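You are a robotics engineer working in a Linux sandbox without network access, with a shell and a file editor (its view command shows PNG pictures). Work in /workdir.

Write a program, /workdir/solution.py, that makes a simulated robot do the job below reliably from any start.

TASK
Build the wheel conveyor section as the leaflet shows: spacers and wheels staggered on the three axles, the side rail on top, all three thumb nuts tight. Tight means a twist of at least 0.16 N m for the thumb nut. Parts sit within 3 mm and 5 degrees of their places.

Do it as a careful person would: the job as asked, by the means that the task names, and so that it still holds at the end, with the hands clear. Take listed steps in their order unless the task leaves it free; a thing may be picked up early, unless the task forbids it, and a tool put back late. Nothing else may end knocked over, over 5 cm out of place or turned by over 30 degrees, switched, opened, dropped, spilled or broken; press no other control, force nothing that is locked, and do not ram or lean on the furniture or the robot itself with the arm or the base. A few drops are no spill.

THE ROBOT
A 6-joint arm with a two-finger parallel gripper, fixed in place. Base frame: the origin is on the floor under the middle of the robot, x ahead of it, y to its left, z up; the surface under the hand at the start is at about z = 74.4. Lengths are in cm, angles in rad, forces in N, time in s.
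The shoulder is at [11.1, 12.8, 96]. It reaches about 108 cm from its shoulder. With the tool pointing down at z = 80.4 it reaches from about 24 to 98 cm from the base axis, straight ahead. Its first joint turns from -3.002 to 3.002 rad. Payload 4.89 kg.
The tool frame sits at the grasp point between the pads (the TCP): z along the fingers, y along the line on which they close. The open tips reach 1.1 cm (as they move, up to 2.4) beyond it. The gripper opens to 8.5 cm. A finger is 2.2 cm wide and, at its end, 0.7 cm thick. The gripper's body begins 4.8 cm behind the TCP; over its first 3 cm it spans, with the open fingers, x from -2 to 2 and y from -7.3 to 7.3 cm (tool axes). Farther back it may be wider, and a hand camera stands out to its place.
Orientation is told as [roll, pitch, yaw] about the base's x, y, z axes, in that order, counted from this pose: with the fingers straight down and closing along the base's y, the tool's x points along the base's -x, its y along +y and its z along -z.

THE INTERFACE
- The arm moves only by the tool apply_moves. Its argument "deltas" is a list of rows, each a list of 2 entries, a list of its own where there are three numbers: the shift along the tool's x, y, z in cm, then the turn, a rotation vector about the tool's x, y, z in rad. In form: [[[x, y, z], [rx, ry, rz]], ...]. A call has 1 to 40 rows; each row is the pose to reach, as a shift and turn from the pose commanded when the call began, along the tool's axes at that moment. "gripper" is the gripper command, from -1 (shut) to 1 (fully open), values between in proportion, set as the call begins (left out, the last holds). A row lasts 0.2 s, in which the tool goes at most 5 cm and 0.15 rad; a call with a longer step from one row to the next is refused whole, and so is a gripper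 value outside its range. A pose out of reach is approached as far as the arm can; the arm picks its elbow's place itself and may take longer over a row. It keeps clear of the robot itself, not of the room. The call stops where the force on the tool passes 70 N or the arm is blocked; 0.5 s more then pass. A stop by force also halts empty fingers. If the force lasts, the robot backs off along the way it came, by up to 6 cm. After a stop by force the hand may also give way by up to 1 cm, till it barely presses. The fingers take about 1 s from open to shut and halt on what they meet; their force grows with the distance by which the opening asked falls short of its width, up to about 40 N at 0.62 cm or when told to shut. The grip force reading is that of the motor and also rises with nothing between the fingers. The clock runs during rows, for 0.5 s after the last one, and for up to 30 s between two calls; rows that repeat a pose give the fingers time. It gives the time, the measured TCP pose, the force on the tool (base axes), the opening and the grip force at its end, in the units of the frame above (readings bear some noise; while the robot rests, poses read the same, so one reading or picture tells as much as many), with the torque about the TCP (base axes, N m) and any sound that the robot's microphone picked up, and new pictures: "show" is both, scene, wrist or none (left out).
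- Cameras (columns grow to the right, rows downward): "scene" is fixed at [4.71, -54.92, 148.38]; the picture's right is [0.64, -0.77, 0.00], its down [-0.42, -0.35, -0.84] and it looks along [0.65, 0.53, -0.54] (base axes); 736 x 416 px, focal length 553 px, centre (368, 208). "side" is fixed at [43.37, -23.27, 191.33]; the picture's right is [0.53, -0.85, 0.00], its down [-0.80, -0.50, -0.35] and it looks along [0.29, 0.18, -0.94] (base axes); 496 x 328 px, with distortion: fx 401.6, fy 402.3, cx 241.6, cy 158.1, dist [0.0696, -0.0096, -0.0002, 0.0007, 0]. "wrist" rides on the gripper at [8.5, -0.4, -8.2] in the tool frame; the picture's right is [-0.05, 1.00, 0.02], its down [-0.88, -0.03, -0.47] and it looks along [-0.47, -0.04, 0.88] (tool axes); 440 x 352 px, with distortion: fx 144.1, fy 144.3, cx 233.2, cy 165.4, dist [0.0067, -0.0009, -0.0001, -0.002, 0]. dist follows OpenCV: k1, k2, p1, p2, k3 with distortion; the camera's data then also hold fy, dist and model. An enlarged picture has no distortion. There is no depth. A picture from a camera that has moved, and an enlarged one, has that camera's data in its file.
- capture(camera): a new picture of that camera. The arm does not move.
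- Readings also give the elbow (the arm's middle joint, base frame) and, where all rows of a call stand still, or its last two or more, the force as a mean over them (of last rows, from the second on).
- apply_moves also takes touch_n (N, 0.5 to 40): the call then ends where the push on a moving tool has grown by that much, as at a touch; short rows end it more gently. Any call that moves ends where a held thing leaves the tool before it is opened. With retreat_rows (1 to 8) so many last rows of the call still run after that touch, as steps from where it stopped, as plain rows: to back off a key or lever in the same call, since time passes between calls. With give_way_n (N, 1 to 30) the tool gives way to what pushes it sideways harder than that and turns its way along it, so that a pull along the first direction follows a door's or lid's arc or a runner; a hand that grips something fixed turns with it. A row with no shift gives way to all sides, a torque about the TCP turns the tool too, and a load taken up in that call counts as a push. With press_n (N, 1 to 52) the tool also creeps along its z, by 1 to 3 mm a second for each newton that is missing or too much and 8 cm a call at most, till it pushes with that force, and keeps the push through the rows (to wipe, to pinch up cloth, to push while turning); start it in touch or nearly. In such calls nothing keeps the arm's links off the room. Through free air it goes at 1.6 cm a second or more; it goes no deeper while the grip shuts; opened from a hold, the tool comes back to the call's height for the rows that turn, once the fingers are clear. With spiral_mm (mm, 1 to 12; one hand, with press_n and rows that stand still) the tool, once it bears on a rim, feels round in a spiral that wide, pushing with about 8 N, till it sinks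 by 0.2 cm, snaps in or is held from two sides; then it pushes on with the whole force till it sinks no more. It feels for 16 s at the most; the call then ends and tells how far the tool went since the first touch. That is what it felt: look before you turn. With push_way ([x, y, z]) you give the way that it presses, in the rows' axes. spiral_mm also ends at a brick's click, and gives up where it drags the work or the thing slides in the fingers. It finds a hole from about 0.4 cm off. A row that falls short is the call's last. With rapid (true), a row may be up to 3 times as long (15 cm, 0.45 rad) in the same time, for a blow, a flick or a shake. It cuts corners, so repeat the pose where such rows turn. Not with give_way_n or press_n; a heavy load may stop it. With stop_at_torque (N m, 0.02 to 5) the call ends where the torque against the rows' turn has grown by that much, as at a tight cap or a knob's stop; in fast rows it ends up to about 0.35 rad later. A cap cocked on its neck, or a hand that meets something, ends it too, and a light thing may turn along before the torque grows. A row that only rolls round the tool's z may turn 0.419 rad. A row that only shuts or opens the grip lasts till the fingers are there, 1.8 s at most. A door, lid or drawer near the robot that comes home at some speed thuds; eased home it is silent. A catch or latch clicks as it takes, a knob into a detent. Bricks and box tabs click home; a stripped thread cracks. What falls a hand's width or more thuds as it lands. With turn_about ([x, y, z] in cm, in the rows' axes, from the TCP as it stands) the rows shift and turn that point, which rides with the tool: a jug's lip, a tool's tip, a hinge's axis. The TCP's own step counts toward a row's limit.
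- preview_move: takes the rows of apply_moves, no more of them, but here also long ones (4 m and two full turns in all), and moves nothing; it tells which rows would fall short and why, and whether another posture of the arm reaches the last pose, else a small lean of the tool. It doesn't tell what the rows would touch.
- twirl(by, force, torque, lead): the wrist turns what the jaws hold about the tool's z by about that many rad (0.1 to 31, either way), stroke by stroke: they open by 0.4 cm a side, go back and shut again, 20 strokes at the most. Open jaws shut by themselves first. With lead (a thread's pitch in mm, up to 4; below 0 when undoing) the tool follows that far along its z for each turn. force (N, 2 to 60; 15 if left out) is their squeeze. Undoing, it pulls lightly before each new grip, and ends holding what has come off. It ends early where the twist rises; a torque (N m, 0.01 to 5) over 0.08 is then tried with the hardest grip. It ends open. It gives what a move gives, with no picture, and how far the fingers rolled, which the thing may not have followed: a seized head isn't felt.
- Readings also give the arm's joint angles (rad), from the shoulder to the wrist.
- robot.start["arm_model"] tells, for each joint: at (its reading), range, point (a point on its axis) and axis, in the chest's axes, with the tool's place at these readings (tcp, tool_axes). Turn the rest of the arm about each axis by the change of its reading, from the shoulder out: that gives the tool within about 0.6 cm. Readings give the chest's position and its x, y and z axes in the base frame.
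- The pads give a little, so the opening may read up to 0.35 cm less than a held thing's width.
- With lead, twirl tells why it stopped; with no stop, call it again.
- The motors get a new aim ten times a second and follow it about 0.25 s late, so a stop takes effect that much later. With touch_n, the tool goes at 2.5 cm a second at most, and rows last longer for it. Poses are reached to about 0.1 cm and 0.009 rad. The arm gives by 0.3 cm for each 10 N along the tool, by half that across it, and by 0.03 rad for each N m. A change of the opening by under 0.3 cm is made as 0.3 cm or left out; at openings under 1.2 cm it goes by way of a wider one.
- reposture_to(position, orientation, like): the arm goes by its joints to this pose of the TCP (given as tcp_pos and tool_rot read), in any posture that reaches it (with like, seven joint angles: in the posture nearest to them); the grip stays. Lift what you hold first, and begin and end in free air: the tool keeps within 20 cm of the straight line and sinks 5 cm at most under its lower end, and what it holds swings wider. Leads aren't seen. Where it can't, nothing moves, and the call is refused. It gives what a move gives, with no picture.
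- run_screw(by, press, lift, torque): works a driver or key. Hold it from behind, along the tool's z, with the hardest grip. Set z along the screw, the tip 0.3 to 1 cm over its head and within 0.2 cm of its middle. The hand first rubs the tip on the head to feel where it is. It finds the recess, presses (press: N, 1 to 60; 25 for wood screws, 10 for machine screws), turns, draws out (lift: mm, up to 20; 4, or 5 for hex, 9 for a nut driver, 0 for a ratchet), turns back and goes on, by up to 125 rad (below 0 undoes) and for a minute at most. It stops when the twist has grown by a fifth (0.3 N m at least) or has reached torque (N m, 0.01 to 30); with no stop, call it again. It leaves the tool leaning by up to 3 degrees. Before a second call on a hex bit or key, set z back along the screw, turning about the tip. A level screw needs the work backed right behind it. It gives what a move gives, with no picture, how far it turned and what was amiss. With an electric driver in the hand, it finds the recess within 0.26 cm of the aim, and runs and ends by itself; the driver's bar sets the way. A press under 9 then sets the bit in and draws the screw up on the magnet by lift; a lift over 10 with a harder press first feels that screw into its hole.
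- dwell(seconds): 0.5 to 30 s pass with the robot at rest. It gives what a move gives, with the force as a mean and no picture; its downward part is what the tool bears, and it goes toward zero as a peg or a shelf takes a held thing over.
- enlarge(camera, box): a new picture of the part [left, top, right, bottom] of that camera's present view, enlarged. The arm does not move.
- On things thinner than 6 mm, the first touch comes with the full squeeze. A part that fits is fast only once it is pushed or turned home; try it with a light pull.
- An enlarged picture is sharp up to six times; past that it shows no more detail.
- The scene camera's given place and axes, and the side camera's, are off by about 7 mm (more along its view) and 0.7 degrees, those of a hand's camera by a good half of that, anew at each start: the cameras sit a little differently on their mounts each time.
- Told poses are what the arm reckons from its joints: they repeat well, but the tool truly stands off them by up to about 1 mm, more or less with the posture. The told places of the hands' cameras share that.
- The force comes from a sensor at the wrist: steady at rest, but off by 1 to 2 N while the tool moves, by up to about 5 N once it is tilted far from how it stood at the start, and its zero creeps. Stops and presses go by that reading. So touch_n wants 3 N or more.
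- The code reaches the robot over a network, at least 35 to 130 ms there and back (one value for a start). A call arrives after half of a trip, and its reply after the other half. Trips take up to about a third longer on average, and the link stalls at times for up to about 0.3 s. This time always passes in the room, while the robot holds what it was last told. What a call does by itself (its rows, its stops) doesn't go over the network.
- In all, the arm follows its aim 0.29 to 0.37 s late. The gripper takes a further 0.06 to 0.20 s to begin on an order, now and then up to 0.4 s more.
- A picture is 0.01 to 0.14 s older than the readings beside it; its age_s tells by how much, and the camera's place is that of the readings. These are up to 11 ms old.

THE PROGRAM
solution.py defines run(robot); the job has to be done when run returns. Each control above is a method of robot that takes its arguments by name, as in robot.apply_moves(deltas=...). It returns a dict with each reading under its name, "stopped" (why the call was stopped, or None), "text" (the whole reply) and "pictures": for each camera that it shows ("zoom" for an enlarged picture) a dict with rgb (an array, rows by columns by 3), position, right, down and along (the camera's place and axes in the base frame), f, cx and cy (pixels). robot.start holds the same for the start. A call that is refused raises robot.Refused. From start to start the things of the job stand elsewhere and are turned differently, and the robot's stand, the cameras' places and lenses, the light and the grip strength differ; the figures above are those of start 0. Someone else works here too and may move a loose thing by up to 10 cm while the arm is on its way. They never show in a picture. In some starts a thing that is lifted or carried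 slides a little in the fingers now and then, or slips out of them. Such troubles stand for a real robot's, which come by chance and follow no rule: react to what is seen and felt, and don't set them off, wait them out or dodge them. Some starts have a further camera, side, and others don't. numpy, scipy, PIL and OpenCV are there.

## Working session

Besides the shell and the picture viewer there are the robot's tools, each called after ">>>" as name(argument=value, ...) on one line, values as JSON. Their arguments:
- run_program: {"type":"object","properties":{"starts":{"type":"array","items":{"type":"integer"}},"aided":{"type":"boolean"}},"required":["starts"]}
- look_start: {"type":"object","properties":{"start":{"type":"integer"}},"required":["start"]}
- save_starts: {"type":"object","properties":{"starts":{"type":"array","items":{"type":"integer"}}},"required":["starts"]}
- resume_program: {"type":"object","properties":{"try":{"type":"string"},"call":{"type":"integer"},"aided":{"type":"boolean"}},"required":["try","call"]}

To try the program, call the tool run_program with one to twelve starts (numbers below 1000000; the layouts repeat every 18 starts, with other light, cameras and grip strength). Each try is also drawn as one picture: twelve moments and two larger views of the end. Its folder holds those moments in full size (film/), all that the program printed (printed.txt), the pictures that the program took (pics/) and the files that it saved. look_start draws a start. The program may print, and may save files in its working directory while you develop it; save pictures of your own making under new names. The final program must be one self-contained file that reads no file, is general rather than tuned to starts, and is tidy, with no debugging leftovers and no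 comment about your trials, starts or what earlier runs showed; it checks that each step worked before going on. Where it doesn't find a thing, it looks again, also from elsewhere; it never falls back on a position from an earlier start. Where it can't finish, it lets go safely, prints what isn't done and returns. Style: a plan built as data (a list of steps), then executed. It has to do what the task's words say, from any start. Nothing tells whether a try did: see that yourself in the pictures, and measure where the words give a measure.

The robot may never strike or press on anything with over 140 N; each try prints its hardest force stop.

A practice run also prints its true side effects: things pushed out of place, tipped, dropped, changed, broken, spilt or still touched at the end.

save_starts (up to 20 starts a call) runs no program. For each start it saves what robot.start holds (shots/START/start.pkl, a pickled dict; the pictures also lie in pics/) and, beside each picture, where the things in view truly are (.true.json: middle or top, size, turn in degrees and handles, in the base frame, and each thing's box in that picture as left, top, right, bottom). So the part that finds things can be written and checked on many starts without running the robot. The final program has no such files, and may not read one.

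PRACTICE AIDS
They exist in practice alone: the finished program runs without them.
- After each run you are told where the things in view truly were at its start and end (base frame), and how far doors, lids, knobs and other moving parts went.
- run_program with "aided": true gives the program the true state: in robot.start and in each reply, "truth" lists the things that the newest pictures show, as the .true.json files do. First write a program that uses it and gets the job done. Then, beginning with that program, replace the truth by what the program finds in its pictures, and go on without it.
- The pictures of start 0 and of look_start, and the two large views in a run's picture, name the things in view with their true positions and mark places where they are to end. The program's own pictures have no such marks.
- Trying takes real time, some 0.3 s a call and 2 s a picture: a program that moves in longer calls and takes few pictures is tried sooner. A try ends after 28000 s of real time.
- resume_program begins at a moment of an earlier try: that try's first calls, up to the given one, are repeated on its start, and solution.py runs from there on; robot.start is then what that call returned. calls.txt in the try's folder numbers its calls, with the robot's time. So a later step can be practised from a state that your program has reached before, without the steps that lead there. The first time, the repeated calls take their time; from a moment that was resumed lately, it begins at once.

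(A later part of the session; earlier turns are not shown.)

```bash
            if all(part.quality > min(old.quality, 0.8) for old in self.twins(part)):
                self.note(part)
        return found

    def twins(self, part):
        """The listed parts that this one would overlap."""
        return [old for old in self.loose if COLOUR[old.kind] == COLOUR[part.kind]
                and min(old.distance(part.centre), part.distance(old.centre)) < 0.4]

    def note(self, part):
        twins = self.twins(part)
        self.loose = [old for old in self.loose if old not in twins] + [part]

    def forget(self, part):
        self.loose = [old for old in self.loose if old is not part]

    def find_leaflet(self, view):
        """Finds the leaflet by the straight foot of its paper. Returns whether it did."""
        step = 0.25
        lefts, backs = span(50, step), np.arange(10, 50, step)
        ground = (self.origin + lattice(lefts, -backs, [0]) @ self.axes.T).reshape(len(lefts), len(backs), 3)
        colours = self.colours(view)
        paper = ~(colours["table"] | colours["warm"] | colours["dark"]) & (view.hidden == 0)
        paper = (sample(paper.astype(np.float32), view.project(ground), outside=0) > 0.5).astype(np.uint8)
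        cv2.drawContours(paper, outer_contours(paper), -1, 1, cv2.FILLED)
        paper = cv2.morphologyEx(cv2.morphologyEx(paper, cv2.MORPH_CLOSE, disc(5)), cv2.MORPH_OPEN, np.ones((3, 25)))
        foot = np.c_[lefts, -backs[paper.argmax(1)]][paper.any(1)]
        lines = [foot[np.abs((foot - a) @ (unit(b - a)[::-1] * [1, -1])) < 0.5]
                 for a, b in itertools.combinations(foot[::12], 2)]
        foot = max(lines, key=len, default=[])
        if len(foot) * step < 25:
            return False
        foot = max(np.split(foot, np.nonzero(np.diff(foot[:, 0]) > 8)[0] + 1), key=len)
        ends = [self.point(x, np.polyval(np.polyfit(*foot.T, 1), x), 0) for x in foot[[0, -1], 0]]
        width = norm(ends[1] - ends[0]) + 1.5
        axes = turn(heading(ends[0] - ends[1]) * UP) @ turn([np.pi / 3, 0, 0])
        middle = np.mean(ends, 0) + axes[:, 1] * HALF_SIZE["leaflet"][1] * width
        self.leaflet = [Solid("leaflet", middle, axes, width)]
        return True


E
cat > dev/t_det.py <<'E'
import sys,time,pickle,os; sys.path.insert(0,'dev')
exec(''.join(open('src/'+f).read() for f in sorted(os.listdir('src'))[:4]))
from mont import mont
np.set_printoptions(precision=2,suppress=True,linewidth=200)
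if 'fix' in sys.argv:
  ref={}
  for s in sorted(map(int,os.listdir('shots')),key=lambda s:(s%18,s)):
    d=pickle.load(open(f'shots/{s}/start.pkl','rb'))
    f=[blue_plates(View(p),75.2) for p in d['pictures'].values()]
    m=agreed_plates(sum(f,[]))
    print(s,[len(x) for x in f],[(*x[0][:2].round().astype(int).tolist(),) for x in m],end=' | ')
  sys.exit()
for s0 in (18,20,21,26,32):
    L=pickle.load(open(f'data/c{s0}.pkl','rb')); m=L[-1]; x,s,tips=pickle.load(open(f'data/k{s0}.pkl','rb'))
    b=Bench(); b.scale=s; b.origin[2]=tips[1][2]-18.1*s; b.set_fixture(tips[1],heading(tips[2]-tips[1]))
    b.axles=[b.piece('axle',k*7.6,3.2) for k in (-1,0,1)]
    v=View([e for e in L if e['tag']=='over'][0]['pic'],x); b.learn_tints(v); print(s0,b.tints)
    p=fit(b.base()[0],[v],(1,1,.02),(0,0,.1),.03); print('plate',p.centre-b.base()[0].centre,p.scale/s,p.quality)
    def hand(e):
        a=Arm.__new__(Arm); a.pos,a.axes,a.width=e['p'],e['R'],e.get('w',8.5); return a.outline()
    e=[e for e in L if e['tag']=='over1'][0]; v=View(e['pic'],x); v.hide(hand(e)); print('leaf',b.find_leaflet(v),[( (l.centre-l.axes[:,1]*l.half[1]-b.origin)@b.axes,l.scale) for l in b.leaflet])
    t=time.time()
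    for e in L:
        if e['tag'].startswith('survey'): b.revise(b.interpret(View(e['pic'],x),hand(e)),list(COLOUR))
    print('time',time.time()-t)
    T=np.array([t['centre'] for t in m['truth']])
    print('; '.join('%s %.2f e%.1f%s'%(p.kind[:2],p.quality,norm(T-p.centre).min(),'' if p.axis[2]>.9 else ' LYING') for p in sorted(b.loose,key=lambda p:p.kind)))
    for e in L:
        if e['tag'].startswith('pre'): print('   ',e['tag'],['%s %.2f e%.2f az%.1f'%(p.kind[:2],p.quality,norm((T-p.centre)[:,:2]).min(),p.axis[2]) for p in b.detect(b.interpret(View(e['pic'],x),hand(e)),list(COLOUR))],end='')
    print()
E
python3 dev/t_det.py; python3 dev/t_det.py fix
```

```text
18 {'table': array([ 0.14, -0.27], dtype=float32), 'blue': array([-0.05,  0.34], dtype=float32), 'grey': array([0.03, 0.05], dtype=float32)}
plate [-0.06 -0.01  0.  ] 1.010672306610368 0.6145408891381756
leaf True [(array([  4.62, -25.19,   0.  ]), np.float64(33.371750366390216))]
time 7.712888956069946
lo 0.92 e0.1; lo 0.97 e0.2; lo 0.97 e0.1; lo 0.95 e0.1; lo 0.94 e0.1; lo 0.97 e0.1; sh 1.00 e0.2; sh 0.93 e0.1; si 1.00 e0.2; th 0.98 e12.0; th 1.00 e5.3; th 0.91 e17.0; wh 0.95 e0.2; wh 0.98 e0.2; wh 0.92 e0.1; wh 0.90 e0.1
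    pre short spacer ['sh 1.00 e0.13 az1.0']    pre long spacer ['lo 0.35 e0.34 az1.0']    pre skate wheel ['wh 0.99 e0.12 az1.0']
20 {'table': array([ 0.08, -0.07], dtype=float32), 'blue': array([-0.34,  0.3 ], dtype=float32), 'grey': array([-0.07,  0.09], dtype=float32)}
plate [-0.   -0.02  0.  ] 1.010096567229601 0.5063919463465291
leaf False []
time 6.496663331985474
lo 0.98 e0.2; lo 0.97 e0.2; lo 0.88 e0.2; lo 0.97 e0.2; lo 0.97 e0.2; lo 0.95 e0.2; sh 0.97 e0.2; sh 0.98 e0.2; sh 0.98 e0.2; si 0.42 e0.4; th 0.97 e9.2; th 0.90 e19.7; th 0.96 e6.7; wh 0.96 e0.2; wh 0.88 e0.2; wh 0.94 e0.2; wh 0.93 e0.2; wh 0.97 e0.2
    pre short spacer ['sh 0.97 e0.06 az1.0']    pre long spacer []    pre skate wheel ['wh 0.99 e0.05 az1.0']    pre side rail ['th 0.36 e9.94 az0.0']
21 {'table': array([ 0.03, -0.24], dtype=float32), 'blue': array([-0.16,  0.31], dtype=float32), 'grey': array([-0.07,  0.08], dtype=float32)}
plate [-0.   0.3  0. ] 1.0277895466121563 0.8724516138674752
leaf True [(array([  4.25, -18.59,  -0.  ]), np.float64(28.72325329537559))]
time 7.162767648696899
lo 0.93 e0.2; lo 0.96 e0.2; lo 0.97 e0.2; lo 0.96 e0.2; lo 0.96 e0.2; lo 0.96 e0.2; sh 0.99 e0.2; sh 0.98 e0.2; sh 0.98 e0.2; si 0.37 e44.2; si 0.46 e30.6; th 0.95 e12.6; th 0.99 e10.2; th 0.90 e8.8; wh 0.96 e0.1; wh 0.94 e0.2; wh 0.91 e0.1; wh 0.93 e0.1; wh 0.89 e0.1; wh 0.92 e0.1
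    pre short spacer ['sh 0.99 e0.05 az1.0']    pre long spacer ['lo 0.96 e0.05 az1.0']    pre skate wheel ['wh 0.99 e0.05 az1.0']    pre side rail ['th 0.99 e8.81 az1.0']
26 {'table': array([ 0.03, -0.28], dtype=float32), 'blue': array([-0.32,  0.15], dtype=float32), 'grey': array([-0.1 , -0.06], dtype=float32)}
plate [-0.01  0.03  0.  ] 1.0095498367264957 0.5022061801245136
leaf True [(array([ -1.87, -28.23,   0.  ]), np.float64(30.31488850501096))]
time 7.186203956604004
lo 0.94 e0.1; lo 0.88 e0.1; lo 0.97 e0.1; lo 0.96 e0.1; lo 0.96 e0.2; lo 0.98 e0.1; sh 0.99 e0.1; sh 0.99 e0.1; sh 0.99 e0.1; si 1.00 e0.1; th 0.99 e18.1; th 0.98 e14.5; th 0.98 e12.8; wh 0.98 e0.1; wh 0.91 e0.1; wh 0.97 e0.1; wh 0.96 e0.2; wh 0.90 e0.1; wh 0.92 e0.1
    pre short spacer ['sh 0.98 e0.08 az1.0']    pre long spacer ['lo 0.96 e0.10 az1.0']    pre skate wheel ['wh 0.99 e0.01 az1.0']    pre side rail []
32 {'table': array([ 0.12, -0.18], dtype=float32), 'blue': array([-0.3 ,  0.25], dtype=float32), 'grey': array([-0.02,  0.08], dtype=float32)}
plate [-0.01 -0.06  0.  ] 1.0119454803689099 0.7857289249377866
leaf True [(array([ -3.  , -29.91,   0.  ]), np.float64(40.13699443879963))]
time 6.294795751571655
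lo 0.92 e0.1; lo 0.91 e0.1; lo 0.92 e0.1; lo 0.98 e0.2; lo 0.98 e0.2; lo 0.98 e0.1; sh 0.97 e0.2; sh 0.99 e0.2; sh 0.98 e0.1; si 1.00 e0.2; th 0.94 e12.3; th 1.00 e18.8; th 0.90 e5.9; wh 0.99 e0.1; wh 0.94 e0.1; wh 0.95 e0.1; wh 0.93 e0.1; wh 0.93 e0.1; wh 0.96 e0.1
    pre short spacer ['sh 1.00 e0.07 az1.0']    pre long spacer []    pre skate wheel ['wh 1.00 e0.04 az1.0']    pre side rail []
0 [1, 2, 2] [(80, 6)] | 18 [1, 2, 4] [(80, 6)] | 36 [4, 0, 4] [(80, 7)] | 1 [0, 2, 1] [(67, 6)] | 19 [3, 1, 7] [(66, 5)] | 37 [6, 5, 5] [(67, 5)] | 300007 [5, 2, 4] [(67, 5)] | 2 [5, 5, 6] [(48, 52)] | 20 [5, 3, 6] [(47, 51)] | 38 [5, 2, 5] [(48, 52)] | 3 [4, 2, 4] [(71, -15)] | 21 [2, 2, 4] [(71, -16)] | 39 [3, 0, 3] [(70, -14)] | 4 [4, 5, 1] [(56, 5)] | 22 [3, 5, 4] [(56, 5)] | 40 [4, 6, 1] [(55, 4)] | 5 [2, 2, 5] [(70, -17)] | 23 [7, 4, 5] [(69, -16)] | 41 [4, 0, 7] [(69, -16)] | 6 [4, 2, 4] [(77, 7)] | 24 [5, 3, 0] [(78, 9)] | 42 [4, 1, 5] [(77, 8)] | 7 [5, 4, 6] [(58, -10)] | 25 [3, 1, 5] [(57, -10)] | 43 [4, 4, 4] [(58, -9)] | 8 [4, 0, 5] [(12, 60)] | 26 [6, 5, 0] [(12, 59)] | 44 [3, 0, 5] [(13, 61)] | 9 [3, 1, 4] [(55, 43)] | 27 [1, 3, 3] [(55, 43)] | 45 [2, 3, 5] [(55, 43)] | 10 [6, 3, 5] [(55, 28), (27, -27)] | 28 [4, 5, 5] [(55, 28)] | 46 [3, 4, 0] [(55, 27)] | 11 [7, 1, 4] [(45, -57), (29, 26)] | 29 [4, 3, 0] [(42, -57)] | 47 [2, 3, 2] [(46, -54)] | 12 [5, 3, 7] [(45, 43)] | 30 [3, 1, 5] [(46, 43)] | 48 [6, 4, 4] [(46, 43)] | 987654 [2, 4, 4] [(45, 44)] | 13 [0, 4, 5] [(51, 49)] | 31 [3, 1, 5] [(51, 50)] | 49 [4, 3, 4] [(50, 50)] | 14 [4, 3, 3] [(50, 34)] | 32 [4, 0, 5] [(49, 34)] | 50 [3, 3, 4] [(50, 34)] | 15 [5, 5, 3] [(37, 57)] | 33 [2, 1, 5] [(37, 57)] | 51 [4, 4, 4] [(36, 57)] | 54321 [6, 6, 7] [(37, 56)] | 16 [4, 2, 5] [(69, 19)] | 34 [4, 1, 4] [(69, 20)] | 52 [4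, 5, 0] [(69, 20)] | 17 [3, 3, 4] [(14, 71)] | 35 [1, 2, 4] [(14, 70), (-65, 62)] | 53 [3, 0, 2] [(12, 70)] | 7001 [3, 0, 4] [(14, 70)] | 
```

```bash
cd /workdir && ls && ls src dev data runs && cat src/a_shapes.py
```

```text
data
dev
pics
runs
shots
solution.py
src
start0
data:
c18.pkl
c20.pkl
c21.pkl
c26.pkl
c32.pkl
c45.pkl
g26.pkl
k18.pkl
k20.pkl
k21.pkl
k26.pkl
k32.pkl
t26.pkl

dev:
__pycache__
base.py
cal0.py
fix.py
leaf.py
leafgeo.py
leafref.png
m_scene0.png
m_scene1.png
m_side0.png
m_side1.png
m_wrist0.png
m_wrist1.png
mont.py
mosaic.py
prof.py
summ.py
t_det.py
v.png
vis0.py

runs:
002_start0
003_start0
006_start18
006_start20
006_start21
006_start26
006_start32
006_start45
008_start26
009_start26
010_start0

src:
a_shapes.py
b_vision.py
c_arm.py
d_bench.py
"""Builds the wheel conveyor section.

The hand camera is calibrated on the loose wheels, then the axles and all parts are
measured by fitting their shapes to its pictures. Each part is looked at before it is
taken, measured again in the fingers, threaded by feel and checked on its axle.
Lengths are in cm, angles in rad, forces in N.
"""
import itertools

import cv2
import numpy as np
from scipy.optimize import least_squares
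from scipy.spatial.transform import Rotation

SHORT, LONG, WHEEL, RAIL, NUT = "short spacer", "long spacer", "wheel", "side rail", "thumb nut"

# The leaflet's layers from the bottom up, one entry for each axle.
LAYERS = [
    (SHORT, LONG, SHORT),
    (WHEEL, WHEEL, WHEEL),
    (LONG, LONG, LONG),
    (WHEEL, WHEEL, WHEEL),
    (LONG, SHORT, LONG),
]
AXLE_NAMES = ("right", "middle", "left")
NUT_TORQUE = 0.28

# The kit's proportions. Its scale, like every place, is measured at run time.
HALF_SIZE = {
    SHORT: (0.9, 0.9, 0.7), LONG: (0.9, 0.9, 1.9), WHEEL: (2.4, 2.4, 0.8),
    NUT: (1.38, 1.38, 0.95), RAIL: (12.0, 1.5, 0.6), "axle": (0.4, 0.4, 7.45),
    "plate": (16.8, 4.1, 0.4), "tabs": (19.3, 1.3, 0.45), "pedestal": (3.3, 2.6, 1.0),
    "clamp": (2.2, 1.6, 2.05), "leaflet": (0.5, 0.37, 0.01),
}
# Round things: where the outer wall begins and ends, and the circles on either face.
ROUND = {
    SHORT: (-0.7, 0.7, (0.445,), (0.445,)),
    LONG: (-1.9, 1.9, (0.445,), (0.445,)),
    WHEEL: (-0.68, 0.68, (0.445, 1.05, 1.99), (0.445, 1.05, 1.99)),
    NUT: (-0.25, 0.95, (0.42, 0.9), (0.435,)),
    "axle": (5.9, 7.28, (), (0.295,)),
}
COLOUR = {WHEEL: "warm", NUT: "warm", SHORT: "green", LONG: "dark", RAIL: "grey"}
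BORE = 0.445
AXLE_PITCH = 7.6
BED_HEIGHT = 3.2
TIP_HEIGHT = 18.1
THREAD_LENGTH = 1.6
THREAD_LEAD_MM = 1.25
ROUGH_TABLE_Z = 74.4

UP = np.array([0.0, 0.0, 1.0])
TOOL_DOWN = np.diag([-1.0, 1.0, -1.0])


class Mishap(Exception):
    """An attempt went wrong and may be made again."""


class GiveUp(Exception):
    """A step can't be done."""


# ---------------------------------------------------------------- geometry

def norm(v):
    return np.linalg.norm(v, axis=-1)


def unit(v):
    return v / np.maximum(norm(v), 1e-12)[..., None]


def wrap(angle):
    return (angle + np.pi) % (2 * np.pi) - np.pi


def heading(v):
    return np.arctan2(v[1], v[0])


def turn(vector):
    return Rotation.from_rotvec(vector).as_matrix()


def turn_vector(matrix):
    return Rotation.from_matrix(matrix).as_rotvec()


def swing(a, b):
    """The rotation vector of the least turn that takes direction a to b."""
    axis = np.cross(a, b)
    if norm(axis) < 1e-9:
        axis = np.cross(a, [0.6, 0.8, 0.0])
    return unit(axis) * np.arccos(np.clip(a @ b, -1, 1))


def tool_axes(yaw, lean=0.0):
    """The tool pointing down; a positive lean raises the camera's side."""
    return turn(yaw * UP) @ turn([0, lean, 0]) @ TOOL_DOWN


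def at_height(point, z):
    return np.array([point[0], point[1], z])


def lattice(*ranges):
    return np.stack(np.meshgrid(*ranges, indexing="ij"), -1).reshape(-1, len(ranges)).astype(float)


def span(limit, step):
    count = int(round(limit / step))
    return np.arange(-count, count + 1) * step


def arc(radius, height, middle=0.0, half=np.pi, count=40):
    """Points and tangents of an arc about the z axis."""
    a = middle + half * ((np.arange(count) + 0.5) * 2 / count - 1)
    c, s = np.cos(a), np.sin(a)
    return np.c_[radius * c, radius * s, np.full(count, height)], np.c_[-s, c, 0 * a]


def segment(a, b, count):
    """Points and tangents of a straight edge."""
    a, b = np.asarray(a, float), np.asarray(b, float)
    return a + np.linspace(0.05, 0.95, count)[:, None] * (b - a), np.tile(unit(b - a), (count, 1))


class Solid:
    """A thing of the job at a pose: a cylinder about its own z, or a box."""

    def __init__(self, kind, centre, axes, scale):
        self.kind, self.centre, self.axes, self.scale = kind, np.asarray(centre, float), axes, scale
        self.half = np.array(HALF_SIZE[kind]) * scale
        self.quality = 0.0

    @property
    def axis(self):
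        return self.axes[:, 2]

    @property
    def top(self):
        return self.centre + self.half[2] * self.axis

    @property
    def bottom(self):
        return self.centre - self.half[2] * self.axis

    @property
    def lowest(self):
        return self.corners(whole=True)[:, 2].min()

    def moved(self, shift=0.0, spin=(0, 0, 0), growth=0.0):
        return Solid(self.kind, self.centre + shift, turn(spin) @ self.axes, self.scale * (1 + growth))

    def flipped(self):
        return Solid(self.kind, self.centre, self.axes * [1, -1, -1], self.scale)

    def out_of(self, pos, axes):
        """This solid, given in the frame (pos, axes), in the base frame."""
        return Solid(self.kind, pos + axes @ self.centre, axes @ self.axes, self.scale)

    def into(self, pos, axes):
        return self.out_of(-axes.T @ pos, axes.T)

    def corners(self, whole=False):
        """Points whose hull is the coloured body or, if whole, the entire thing."""
        radius, _, height = HALF_SIZE[self.kind]
        if self.kind in ROUND:
            low, high, under, over = ROUND[self.kind]
            rings = [(radius, low), (radius, high)]
            if whole:
                rings += [(max(under, default=radius), -height), (max(over), height)]
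            local = np.vstack([CIRCLE * [r, r, z] for r, z in rings])
        else:
            local = CUBE * HALF_SIZE[self.kind]
        return self.centre + self.scale * local @ self.axes.T

    def distance(self, points):
        """How far the points are from the surface; negative inside."""
        local = np.abs((points - self.centre) @ self.axes)
        if self.kind in ROUND:
            over = np.stack([np.hypot(local[..., 0], local[..., 1]), local[..., 2]], -1) - self.half[1:]
        else:
            over = local - self.half
        return norm(np.maximum(over, 0)) + np.minimum(over.max(-1), 0)

    def edges(self, eye):
        """Points and tangents of the edges that show from the eye."""
        eye = (eye - self.centre) @ self.axes / self.scale
        lines = self._round_edges(eye) if self.kind in ROUND else self._box_edges(eye)
        points, tangents = (np.vstack(column) for column in zip(*lines))
        return self.centre + self.scale * points @ self.axes.T, tangents @ self.axes.T

    def _round_edges(self, eye):
        radius, _, height = HALF_SIZE[self.kind]
        low, high, under, over = ROUND[self.kind]
        facing = heading(eye)
        graze = np.arccos(radius / max(norm(eye[:2]), radius))
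        lines = []
        for side, end, circles in ((-1, low, under), (1, high, over)):
            if side * eye[2] - height > 0.1 * norm(eye):
                lines += [arc(radius, end)] + [arc(r, side * height) for r in circles]
            elif graze > 0.6:
                lines.append(arc(radius, end, facing, 0.9 * graze, 24))
        if graze > 0.6:
            for a in (facing - graze, facing + graze):
                x, y = radius * np.cos(a), radius * np.sin(a)
                lines.append(segment((x, y, low), (x, y, high), 10))
        return lines

    def _box_edges(self, eye):
        x, y, z = HALF_SIZE[self.kind]
        z = np.copysign(z, eye[2])
        lines = []
        for side in (-1, 1):
            lines.append(segment((-x, side * y, z), (x, side * y, z), 50))
            lines.append(segment((side * x, -y, z), (side * x, y, z), 12))
        if self.kind == RAIL:
            points, tangents = arc(BORE, z, count=32)
            lines += [(points + [k * AXLE_PITCH, 0, 0], tangents) for k in (-1, 0, 1)]
        return lines


CUBE = lattice((-1, 1), (-1, 1), (-1, 1))
CIRCLE = arc(1.0, 1.0, count=20)[0]
```

```bash
cd /workdir && cat src/b_vision.py
```

```text
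# ---------------------------------------------------------------- pictures

def log_tones(rgb):
    """Brightness and two colour ratios, all logarithmic."""
    logs = np.log(rgb + 8.0)
    return logs.mean(-1), logs[..., ::2] - logs[..., 1:2]


def sample(image, pixels, outside=None):
    """The image's values at an array of pixel places."""
    grid = np.clip(pixels, -9e3, 9e3).astype(np.float32).reshape(-1, pixels.shape[-2], 2)
    border = cv2.BORDER_REPLICATE if outside is None else cv2.BORDER_CONSTANT
    values = cv2.remap(image, grid, None, cv2.INTER_LINEAR, borderMode=border, borderValue=outside or 0)
    return values.reshape(pixels.shape[:-1] + image.shape[2:])


def fill_hull(image, pixels, value=1):
    corners = np.round(np.clip(pixels, -9e3, 9e3) * 8).astype(np.int32)
    return cv2.fillConvexPoly(image, cv2.convexHull(corners), value, shift=3)


def outer_contours(mask):
    return cv2.findContours(mask.astype(np.uint8), cv2.RETR_EXTERNAL, cv2.CHAIN_APPROX_NONE)[0]


def disc(size):
    return cv2.getStructuringElement(cv2.MORPH_ELLIPSE, (size, size))


class View:
    """A picture with its camera."""

    def __init__(self, picture, correction=np.zeros(6)):
        self.image = cv2.GaussianBlur(np.asarray(picture["rgb"], np.float32), (0, 0), 0.8)
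        self.size = np.array(self.image.shape[1::-1])
        self.focal = float(picture["f"])
        self.middle = np.array([picture["cx"], picture["cy"]]) - 0.5
        axes = np.array([picture["right"], picture["down"], picture["along"]], float).T
        self.told = np.array(picture["position"], float), turn(turn_vector(axes))
        self.correct(correction)
        self.hidden = np.zeros(self.image.shape[:2], np.float32)
        self.masks = {}

    def correct(self, correction):
        pos, axes = self.told
        self.eye, self.axes = pos + axes @ correction[:3], axes @ turn(correction[3:6])

    def depth(self, points):
        return np.maximum((points - self.eye) @ self.axes[:, 2], 0.05)

    def project(self, points):
        flat = (points - self.eye) @ self.axes[:, :2]
        return flat / self.depth(points)[..., None] * self.focal + self.middle

    def ray(self, pixels):
        return unit((pixels - self.middle) / self.focal @ self.axes[:, :2].T + self.axes[:, 2])

    def on_level(self, pixels, z):
        ray = self.ray(pixels)
        return self.eye + ray * (z - self.eye[2]) / np.minimum(ray[..., 2:], -0.02)

    def hide(self, hulls):
        """Marks the parts of the picture that these hulls cover."""
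        for corners in hulls:
            if self.depth(corners).max() > 1:
                fill_hull(self.hidden, self.project(corners))
        self.hidden = cv2.dilate(self.hidden, disc(5))

    def shows(self, points):
        return sample(self.hidden, self.project(points), outside=1) < 0.01

    def across(self, points, tangents):
        """The pixels of edge points and the edges' normals there."""
        pixels = self.project(points)
        along = unit(self.project(points + 0.01 * tangents) - pixels)
        return pixels, along[..., ::-1] * [1, -1]

    def nearest_edges(self, pixels, normals, reach):
        """The offset along each normal to the likeliest edge, and how distinct that is."""
        offsets = span(reach + 1.5, 0.5)
        line = pixels[:, None] + offsets[:, None] * normals[:, None]
        along = (normals[:, ::-1] * [1, -1])[:, None]
        profile = sum(sample(self.image, line + k * along) for k in (-1.5, 0, 1.5)) / 3
        slope = norm(profile[:, 2:] - profile[:, :-2])
        before, here, after, offsets = slope[:, :-2], slope[:, 1:-1], slope[:, 2:], offsets[2:-2]
        peaks = here * ((here >= before) & (here > after))
        best = np.argmax(np.sqrt(peaks) * np.exp(-0.5 * (offsets / reach) ** 2), 1)
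        at = np.arange(len(best)), best
        finer = 0.25 * (before[at] - after[at]) / np.minimum(before[at] - 2 * here[at] + after[at], -1e-6)
        return offsets[best] + np.clip(finer, -0.5, 0.5), np.clip((peaks[at] - 1.0) / 3, 0, 1)


def scan(solids, views, shifts, blur=0.05):
    """The one of these solids, under one of these shifts, whose edges show best."""
    best, best_score = None, -1.0
    for solid in solids:
        score = np.zeros(len(shifts))
        for view in views:
            points, tangents = solid.edges(view.eye)
            points = points[::2] + shifts[:, None]
            pixels, normals = view.across(points, tangents[::2])
            step = normals * max(1.0, blur * view.focal / max(view.depth(solid.centre), 5))
            contrast = norm(sample(view.image, pixels + step) - sample(view.image, pixels - step))
            score += (contrast / (contrast + 10) * view.shows(points)).mean(1)
        if score.max() > best_score:
            best, best_score = solid.moved(shifts[score.argmax()]), score.max()
    return best


def fit(solid, views, shift, spin=(0, 0, 0), growth=0.0, frame=np.eye(3), reaches=(0.25, 0.12, 0.06, 0.06)):
    """Draws the solid's edges onto those in the views.

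    shift, spin (along the frame's axes) and growth tell how far it may be off. The
    result's quality is the share of its unhidden edges that were found.
    """
    basis = np.zeros((7, 7))
    basis[:3, :3], basis[3:6, 3:6], basis[6, 6] = frame * shift, frame * spin, growth
    gone = np.zeros(7)
    for reach in reaches:
        rows = []
        for view in views:
            points, tangents = solid.edges(view.eye)
            shown = view.shows(points)
            if shown.sum() < 10:
                continue
            points, tangents = points[shown], tangents[shown]
            pixels, normals = view.across(points, tangents)
            per_cm = view.focal / np.median(view.depth(points))
            reach_px = np.clip(reach * per_cm, 2, 25)
            offset, weight = view.nearest_edges(pixels, normals, reach_px)
            outward = (normals * (pixels - view.middle)).sum(1)
            pull = np.c_[normals * view.focal, -outward] @ view.axes.T / view.depth(points)[:, None]
            lever = points - solid.centre
            slopes = np.c_[pull, np.cross(lever, pull), (lever * pull).sum(1)] @ basis
            limits = np.tile([0.35 * reach_px, max(0.9, 0.035 * per_cm)], (len(points), 1))
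            rows.append(np.c_[slopes, offset, weight, limits])
        if not rows:
            return solid.moved()
        rows = np.vstack(rows)
        slopes, (offset, weight, soft, near) = rows[:, :7], rows[:, 7:].T
        step = np.zeros(7)
        for _ in range(8):
            trust = weight / (1 + ((offset - slopes @ step) / soft) ** 2) ** 2
            step = np.linalg.solve((slopes.T * trust) @ slopes + np.eye(7), slopes.T @ (trust * offset) - gone)
        gone += step
        change = basis @ step
        solid = solid.moved(change[:3], change[3:6], change[6])
        solid.quality = (weight * (np.abs(offset - slopes @ step) < near)).sum() / max(len(rows), 50)
    return solid


def coverage(solid, views):
    """The area of the solid's outline that has its colour, less the area that has not."""
    total = 0.0
    for view in views:
        evidence = view.masks[COLOUR[solid.kind]][::2, ::2]
        inside = fill_hull(np.zeros(evidence.shape, np.uint8), view.project(solid.corners()) / 2)
        total += evidence[inside > 0].sum() * (2 * view.depth(solid.centre) / view.focal) ** 2
    return total / len(views)


def blue_plates(view, z):
    """Middle and direction of each blue patch that has about the fixture's size."""
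    step = 0.3
    xs, ys = np.arange(-70, 115, step), np.arange(-115, 115, step)
    ground = lattice(xs, ys, [z]).reshape(len(xs), len(ys), 3)
    tint = log_tones(sample(view.image, view.project(ground), outside=0))[1]
    found = []
    for level in np.arange(0.0, 0.7, 0.1):
        mask = cv2.morphologyEx((tint[..., 1] - tint[..., 0] > level).astype(np.uint8), cv2.MORPH_OPEN, disc(3))
        mask = cv2.morphologyEx(mask, cv2.MORPH_CLOSE, disc(21))
        for contour in outer_contours(cv2.morphologyEx(mask, cv2.MORPH_OPEN, disc(11))):
            box = cv2.boxPoints(cv2.minAreaRect(contour))[:, ::-1] * step + [xs[0], ys[0]]
            across, along = sorted((box[1] - box[0], box[2] - box[1]), key=norm)
            full = cv2.contourArea(contour) * step ** 2 > 0.7 * norm(across) * norm(along)
            if full and 27 < norm(along) < 43 and 6 < norm(across) < 12 and 35 < norm(box.mean(0)) < 100:
                found.append((at_height(box.mean(0), z), heading(along)))
    return found


def agreed_plates(found):
    """Merges findings of the same patch; the one found most often comes first."""
    merged = []
    while found:
        group = max(([g for g in found if norm(g[0] - f[0]) < 6] for f in found), key=len)
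        found = [f for f in found if not any(f is g for g in group)]
        direction = np.angle(sum(np.exp(2j * g[1]) for g in group)) / 2
        merged.append((np.median([g[0] for g in group], 0), direction))
    return merged
```

```bash
cd /workdir && cat src/c_arm.py
```

```text
# ---------------------------------------------------------------- the arm

FULL_OPENING = 8.5
FINGER_HALF_WIDTH = 1.1
PALM_DEPTH = 4.8
SIDEWAYS_GIVE = 0.015


def finger_reach(width):
    """How far the fingertips stand beyond the TCP at this opening."""
    return np.sqrt(5.7 ** 2 - (width / 2 - 0.63) ** 2) - 3.3


def finger_boxes(width):
    """Opposite corners of the pads, the fingers and the knuckles, in the tool frame."""
    y, z, x = width / 2, finger_reach(width), FINGER_HALF_WIDTH
    boxes = [((-x, y, z - 0.6), (x, y + 0.75, z)),
             ((-x, y, z - 3.8), (x, y + 1.45, z - 0.6)),
             ((-1.9, 0.7 * y, -5.0), (1.9, y + 3.2, z - 3.9))]
    return [np.array(box) * [1, side, 1] for box in boxes for side in (-1, 1)]


BODY_BOX = np.array([(-2.0, -6.9, -9.8), (2.0, 6.9, -PALM_DEPTH)])
BACK_BOX = np.array([(-5.5, -2.0, -11.9), (-3.0, 2.0, -7.9)])


def box_skin(box, spacing):
    """Points on the faces of a box."""
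    low, high = box.min(0), box.max(0)
    points = lattice(*(np.linspace(a, b, int(np.ceil((b - a) / spacing)) + 1) for a, b in zip(low, high)))
    return points[(np.isclose(points, low) | np.isclose(points, high)).any(1)]


class Arm:
    """Moves the tool to poses in the base frame and takes the hand camera's pictures."""

    def __init__(self, robot):
        self.robot = robot
        self.read(robot.start)
        self.aim = self.pose
        self.correction = np.zeros(6)
        self.lens = View(robot.capture(camera="wrist")["pictures"]["wrist"])
        self.lens.told = self.axes.T @ (self.lens.eye - self.pos), self.axes.T @ self.lens.axes
        self.lens.correct(self.correction)

        model = robot.start["arm_model"]
        point, axis = np.array(model["point"]), np.array(model["axis"])
        wrist = point[5] + axis[5] * ((point[6] - point[5]) @ axis[5])
        self.shoulder = np.array(robot.start["chest position"]) + point[0]
        self.length = sum(norm(np.cross(point[b] - point[a], axis[1])) for a, b in ((1, 3), (3, 4)))
        self.side_offset = (wrist - point[0]) @ axis[1]
        self.wrist_offset = abs((wrist - point[4]) @ axis[5])
        self.tool_length = norm(np.array(model["tcp"]) - wrist)

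    @property
    def pose(self):
        return self.pos, self.axes

    def read(self, reply):
        self.pos = np.array(reply["tcp_pos"], float)
        self.axes = Rotation.from_euler("xyz", reply["tool_rot"]).as_matrix() @ TOOL_DOWN
        self.force = np.array(reply.get("mean force", reply["ft_force"]), float)
        self.width = float(reply["width"])

    def recalibrate(self, correction):
        self.correction = correction
        self.lens.correct(correction)

    def bearing(self, point):
        """The first joint's angle when the wrist is over this point."""
        out = (point - self.shoulder)[:2]
        return heading(out) - np.arcsin(min(self.side_offset / norm(out), 1))

    def wrist_joints(self, pos, axes):
        """The middles of the three wrist joints, from the tool inward."""
        wrist = pos - self.tool_length * axes[:, 2]
        side = turn(self.bearing(wrist) * UP)[:, 1]
        bend = wrist - self.wrist_offset * unit(np.cross(axes[:, 2], side))
        return np.array([wrist, bend, bend - self.side_offset * side])

    def attitude(self, pos, axes):
        """The tool's tilt vector and its yaw, counted the way that the last joint can go."""
        tilt = swing(-UP, axes[:, 2])
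        bearing = self.bearing(pos - self.tool_length * axes[:, 2])
        return tilt, bearing + wrap(heading(-turn(-tilt) @ axes[:, 0]) - bearing)

    def strain(self, pos, axes):
        """0 for an easy pose, rising to 1 at the limits of the arm."""
        wrist, bend, inner = self.wrist_joints(pos, axes)
        roll = np.arctan2((wrist - bend) @ axes[:, 1], (bend - wrist) @ axes[:, 0])
        yaw = self.attitude(pos, axes)[1] - self.bearing(wrist)
        return max(0.0,
                   (norm(inner - self.shoulder) / self.length - 0.96) / 0.032,
                   (30 - norm((wrist - self.shoulder)[:2])) / 8,
                   (max(abs(roll), abs(yaw)) - 2.75) / 0.2,
                   abs(roll + yaw) - 2,
                   (abs(axes[:, 2] @ unit(bend - inner)) - 0.7) / 0.2)

    def skin(self, width):
        """Points on the hand in the tool frame, and the room that each one needs."""
        fingers = finger_boxes(width)
        camera = box_skin(np.array([(-1.4, -1.4, -2.9), (1.4, 1.4, 0.0)]), 1.0) @ self.lens.axes.T + self.lens.eye
        bracket = segment((3.7, 0, -11.2), camera.mean(0), 5)[0]
        barrel = [arc(3.8, z, count=18)[0] for z in np.arange(-9.8, -20, -1.6)]
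        tips = np.vstack([box_skin(box, 0.75) for box in fingers[:4]])
        rest = np.vstack([box_skin(box, 1.4) for box in fingers[4:] + [BODY_BOX, BACK_BOX]]
                         + barrel + [camera, bracket])
        return np.vstack([tips, rest]), np.r_[np.full(len(tips), 0.15), np.full(len(rest), 0.6)]

    def follow(self, poses, **options):
        """Runs through the poses, a row each. Returns whether a touch ended the move."""
        while poses:
            pos, axes = self.aim
            rows = [[(p - pos) @ axes, turn_vector(axes.T @ a)] for p, a in poses[:40]]
            rows = list(itertools.takewhile(lambda row: norm(row[1]) < 2.8, rows))
            reply = self.robot.apply_moves(deltas=np.array(rows).tolist(), **options)
            self.read(reply)
            self.aim, poses = poses[len(rows) - 1], poses[len(rows):]
            stopped = str(reply["stopped"] or "")
            if "as much as was asked" in stopped:
                way = unit(self.aim[0] - pos)
                self.aim = pos + way * ((self.pos - pos) @ way), self.aim[1]
                return True
            if stopped or "out of reach" in reply["text"]:
                self.aim = self.pose
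                raise Mishap(stopped.split(";")[0] or "a pose was out of reach")
        return False

    def glide(self, poses, step=3.5, rest=0, **options):
        """Follows a finely drawn path, starting and ending softly."""
        poses = [self.aim] + poses
        places = np.array([p for p, _ in poses])
        turns = [turn_vector(b[1] @ a[1].T) for a, b in zip(poses, poses[1:])]
        rows = np.maximum(norm(np.diff(places, axis=0)) / step, norm(np.array(turns)) / 0.13)
        clock = np.r_[0, np.cumsum(rows + 1e-6)]
        paces = np.ones(int(np.ceil(clock[-1])))
        if step > 1 and clock[-1] > 0.3:
            paces = np.r_[0.3, 0.65, paces[1:], 0.65, 0.3]
        path = []
        for where in np.interp(np.cumsum(paces) / paces.sum() * clock[-1], clock, np.arange(len(poses))):
            i = min(int(where), len(turns) - 1)
            share = where - i
            path.append((places[i] + share * (places[i + 1] - places[i]), turn(share * turns[i]) @ poses[i][1]))
        return self.follow(path + path[-1:] * rest, **options)

    def move(self, pos, axes=None, **options):
        return self.glide([(pos, self.aim[1] if axes is None else axes)], **options)

    def trim(self, pos, axes):
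        """Goes to a pose in free air and works off what error the readings show."""
        for _ in range(3):
            self.move(pos, axes, step=1.0)
            if norm(self.pos - pos) < 0.08 and norm(turn_vector(self.axes @ axes.T)) < 0.005:
                return
            self.aim = self.pose

    def grip(self, width):
        command = float(np.clip(2 * width / FULL_OPENING - 1, -1, 1))
        self.follow([self.aim], gripper=command)
        for _ in range(4):
            before = self.width
            if abs(before - width) < 0.2:
                break
            self.follow([self.aim])
            if abs(self.width - before) < 0.05:
                break

    def twirl(self, **options):
        reply = self.robot.twirl(**options)
        self.read(reply)
        self.aim = self.pose
        return reply["text"]

    def picture(self, box):
        box = [int(round(edge)) for edge in box]
        return View(self.robot.enlarge(camera="wrist", box=box)["pictures"]["zoom"], self.correction)

    def faces(self, point):
        """Whether the point lies in the hand camera's field."""
        pixel = self.lens.project((point - self.pos) @ self.axes)
        return bool(np.all(pixel > 10) and np.all(pixel < self.lens.size - 10))

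    def look(self, point, radius):
        """An enlarged picture of the ball with this radius about the point."""
        lens = self.lens
        ball = unit(lattice(*[(-1, 0, 1)] * 3)) * radius
        pixels = np.clip(lens.project((point + ball - self.pos) @ self.axes), 0, lens.size)
        half = lens.size / 2 * np.clip((np.ptp(pixels, axis=0) / lens.size).max(), 1 / 6, 1)
        middle = np.clip((pixels.min(0) + pixels.max(0)) / 2, half, lens.size - half)
        return self.picture([*(middle - half), *(middle + half)])

    def tiles(self):
        """Overlapping enlarged pictures of the camera's field ahead of the palm."""
        for corner in lattice((0, 0.3, 0.6), (0, 0.22, 0.44)):
            yield self.picture([*(corner * self.lens.size), *((corner + 0.4) * self.lens.size)])

    def outline(self):
        """Hulls of the parts of the hand that its camera can see."""
        boxes = finger_boxes(self.width) + [BODY_BOX]
        return [self.pos + (box.mean(0) + CUBE * (np.ptp(box, axis=0) / 2 + 0.1)) @ self.axes.T for box in boxes]
```

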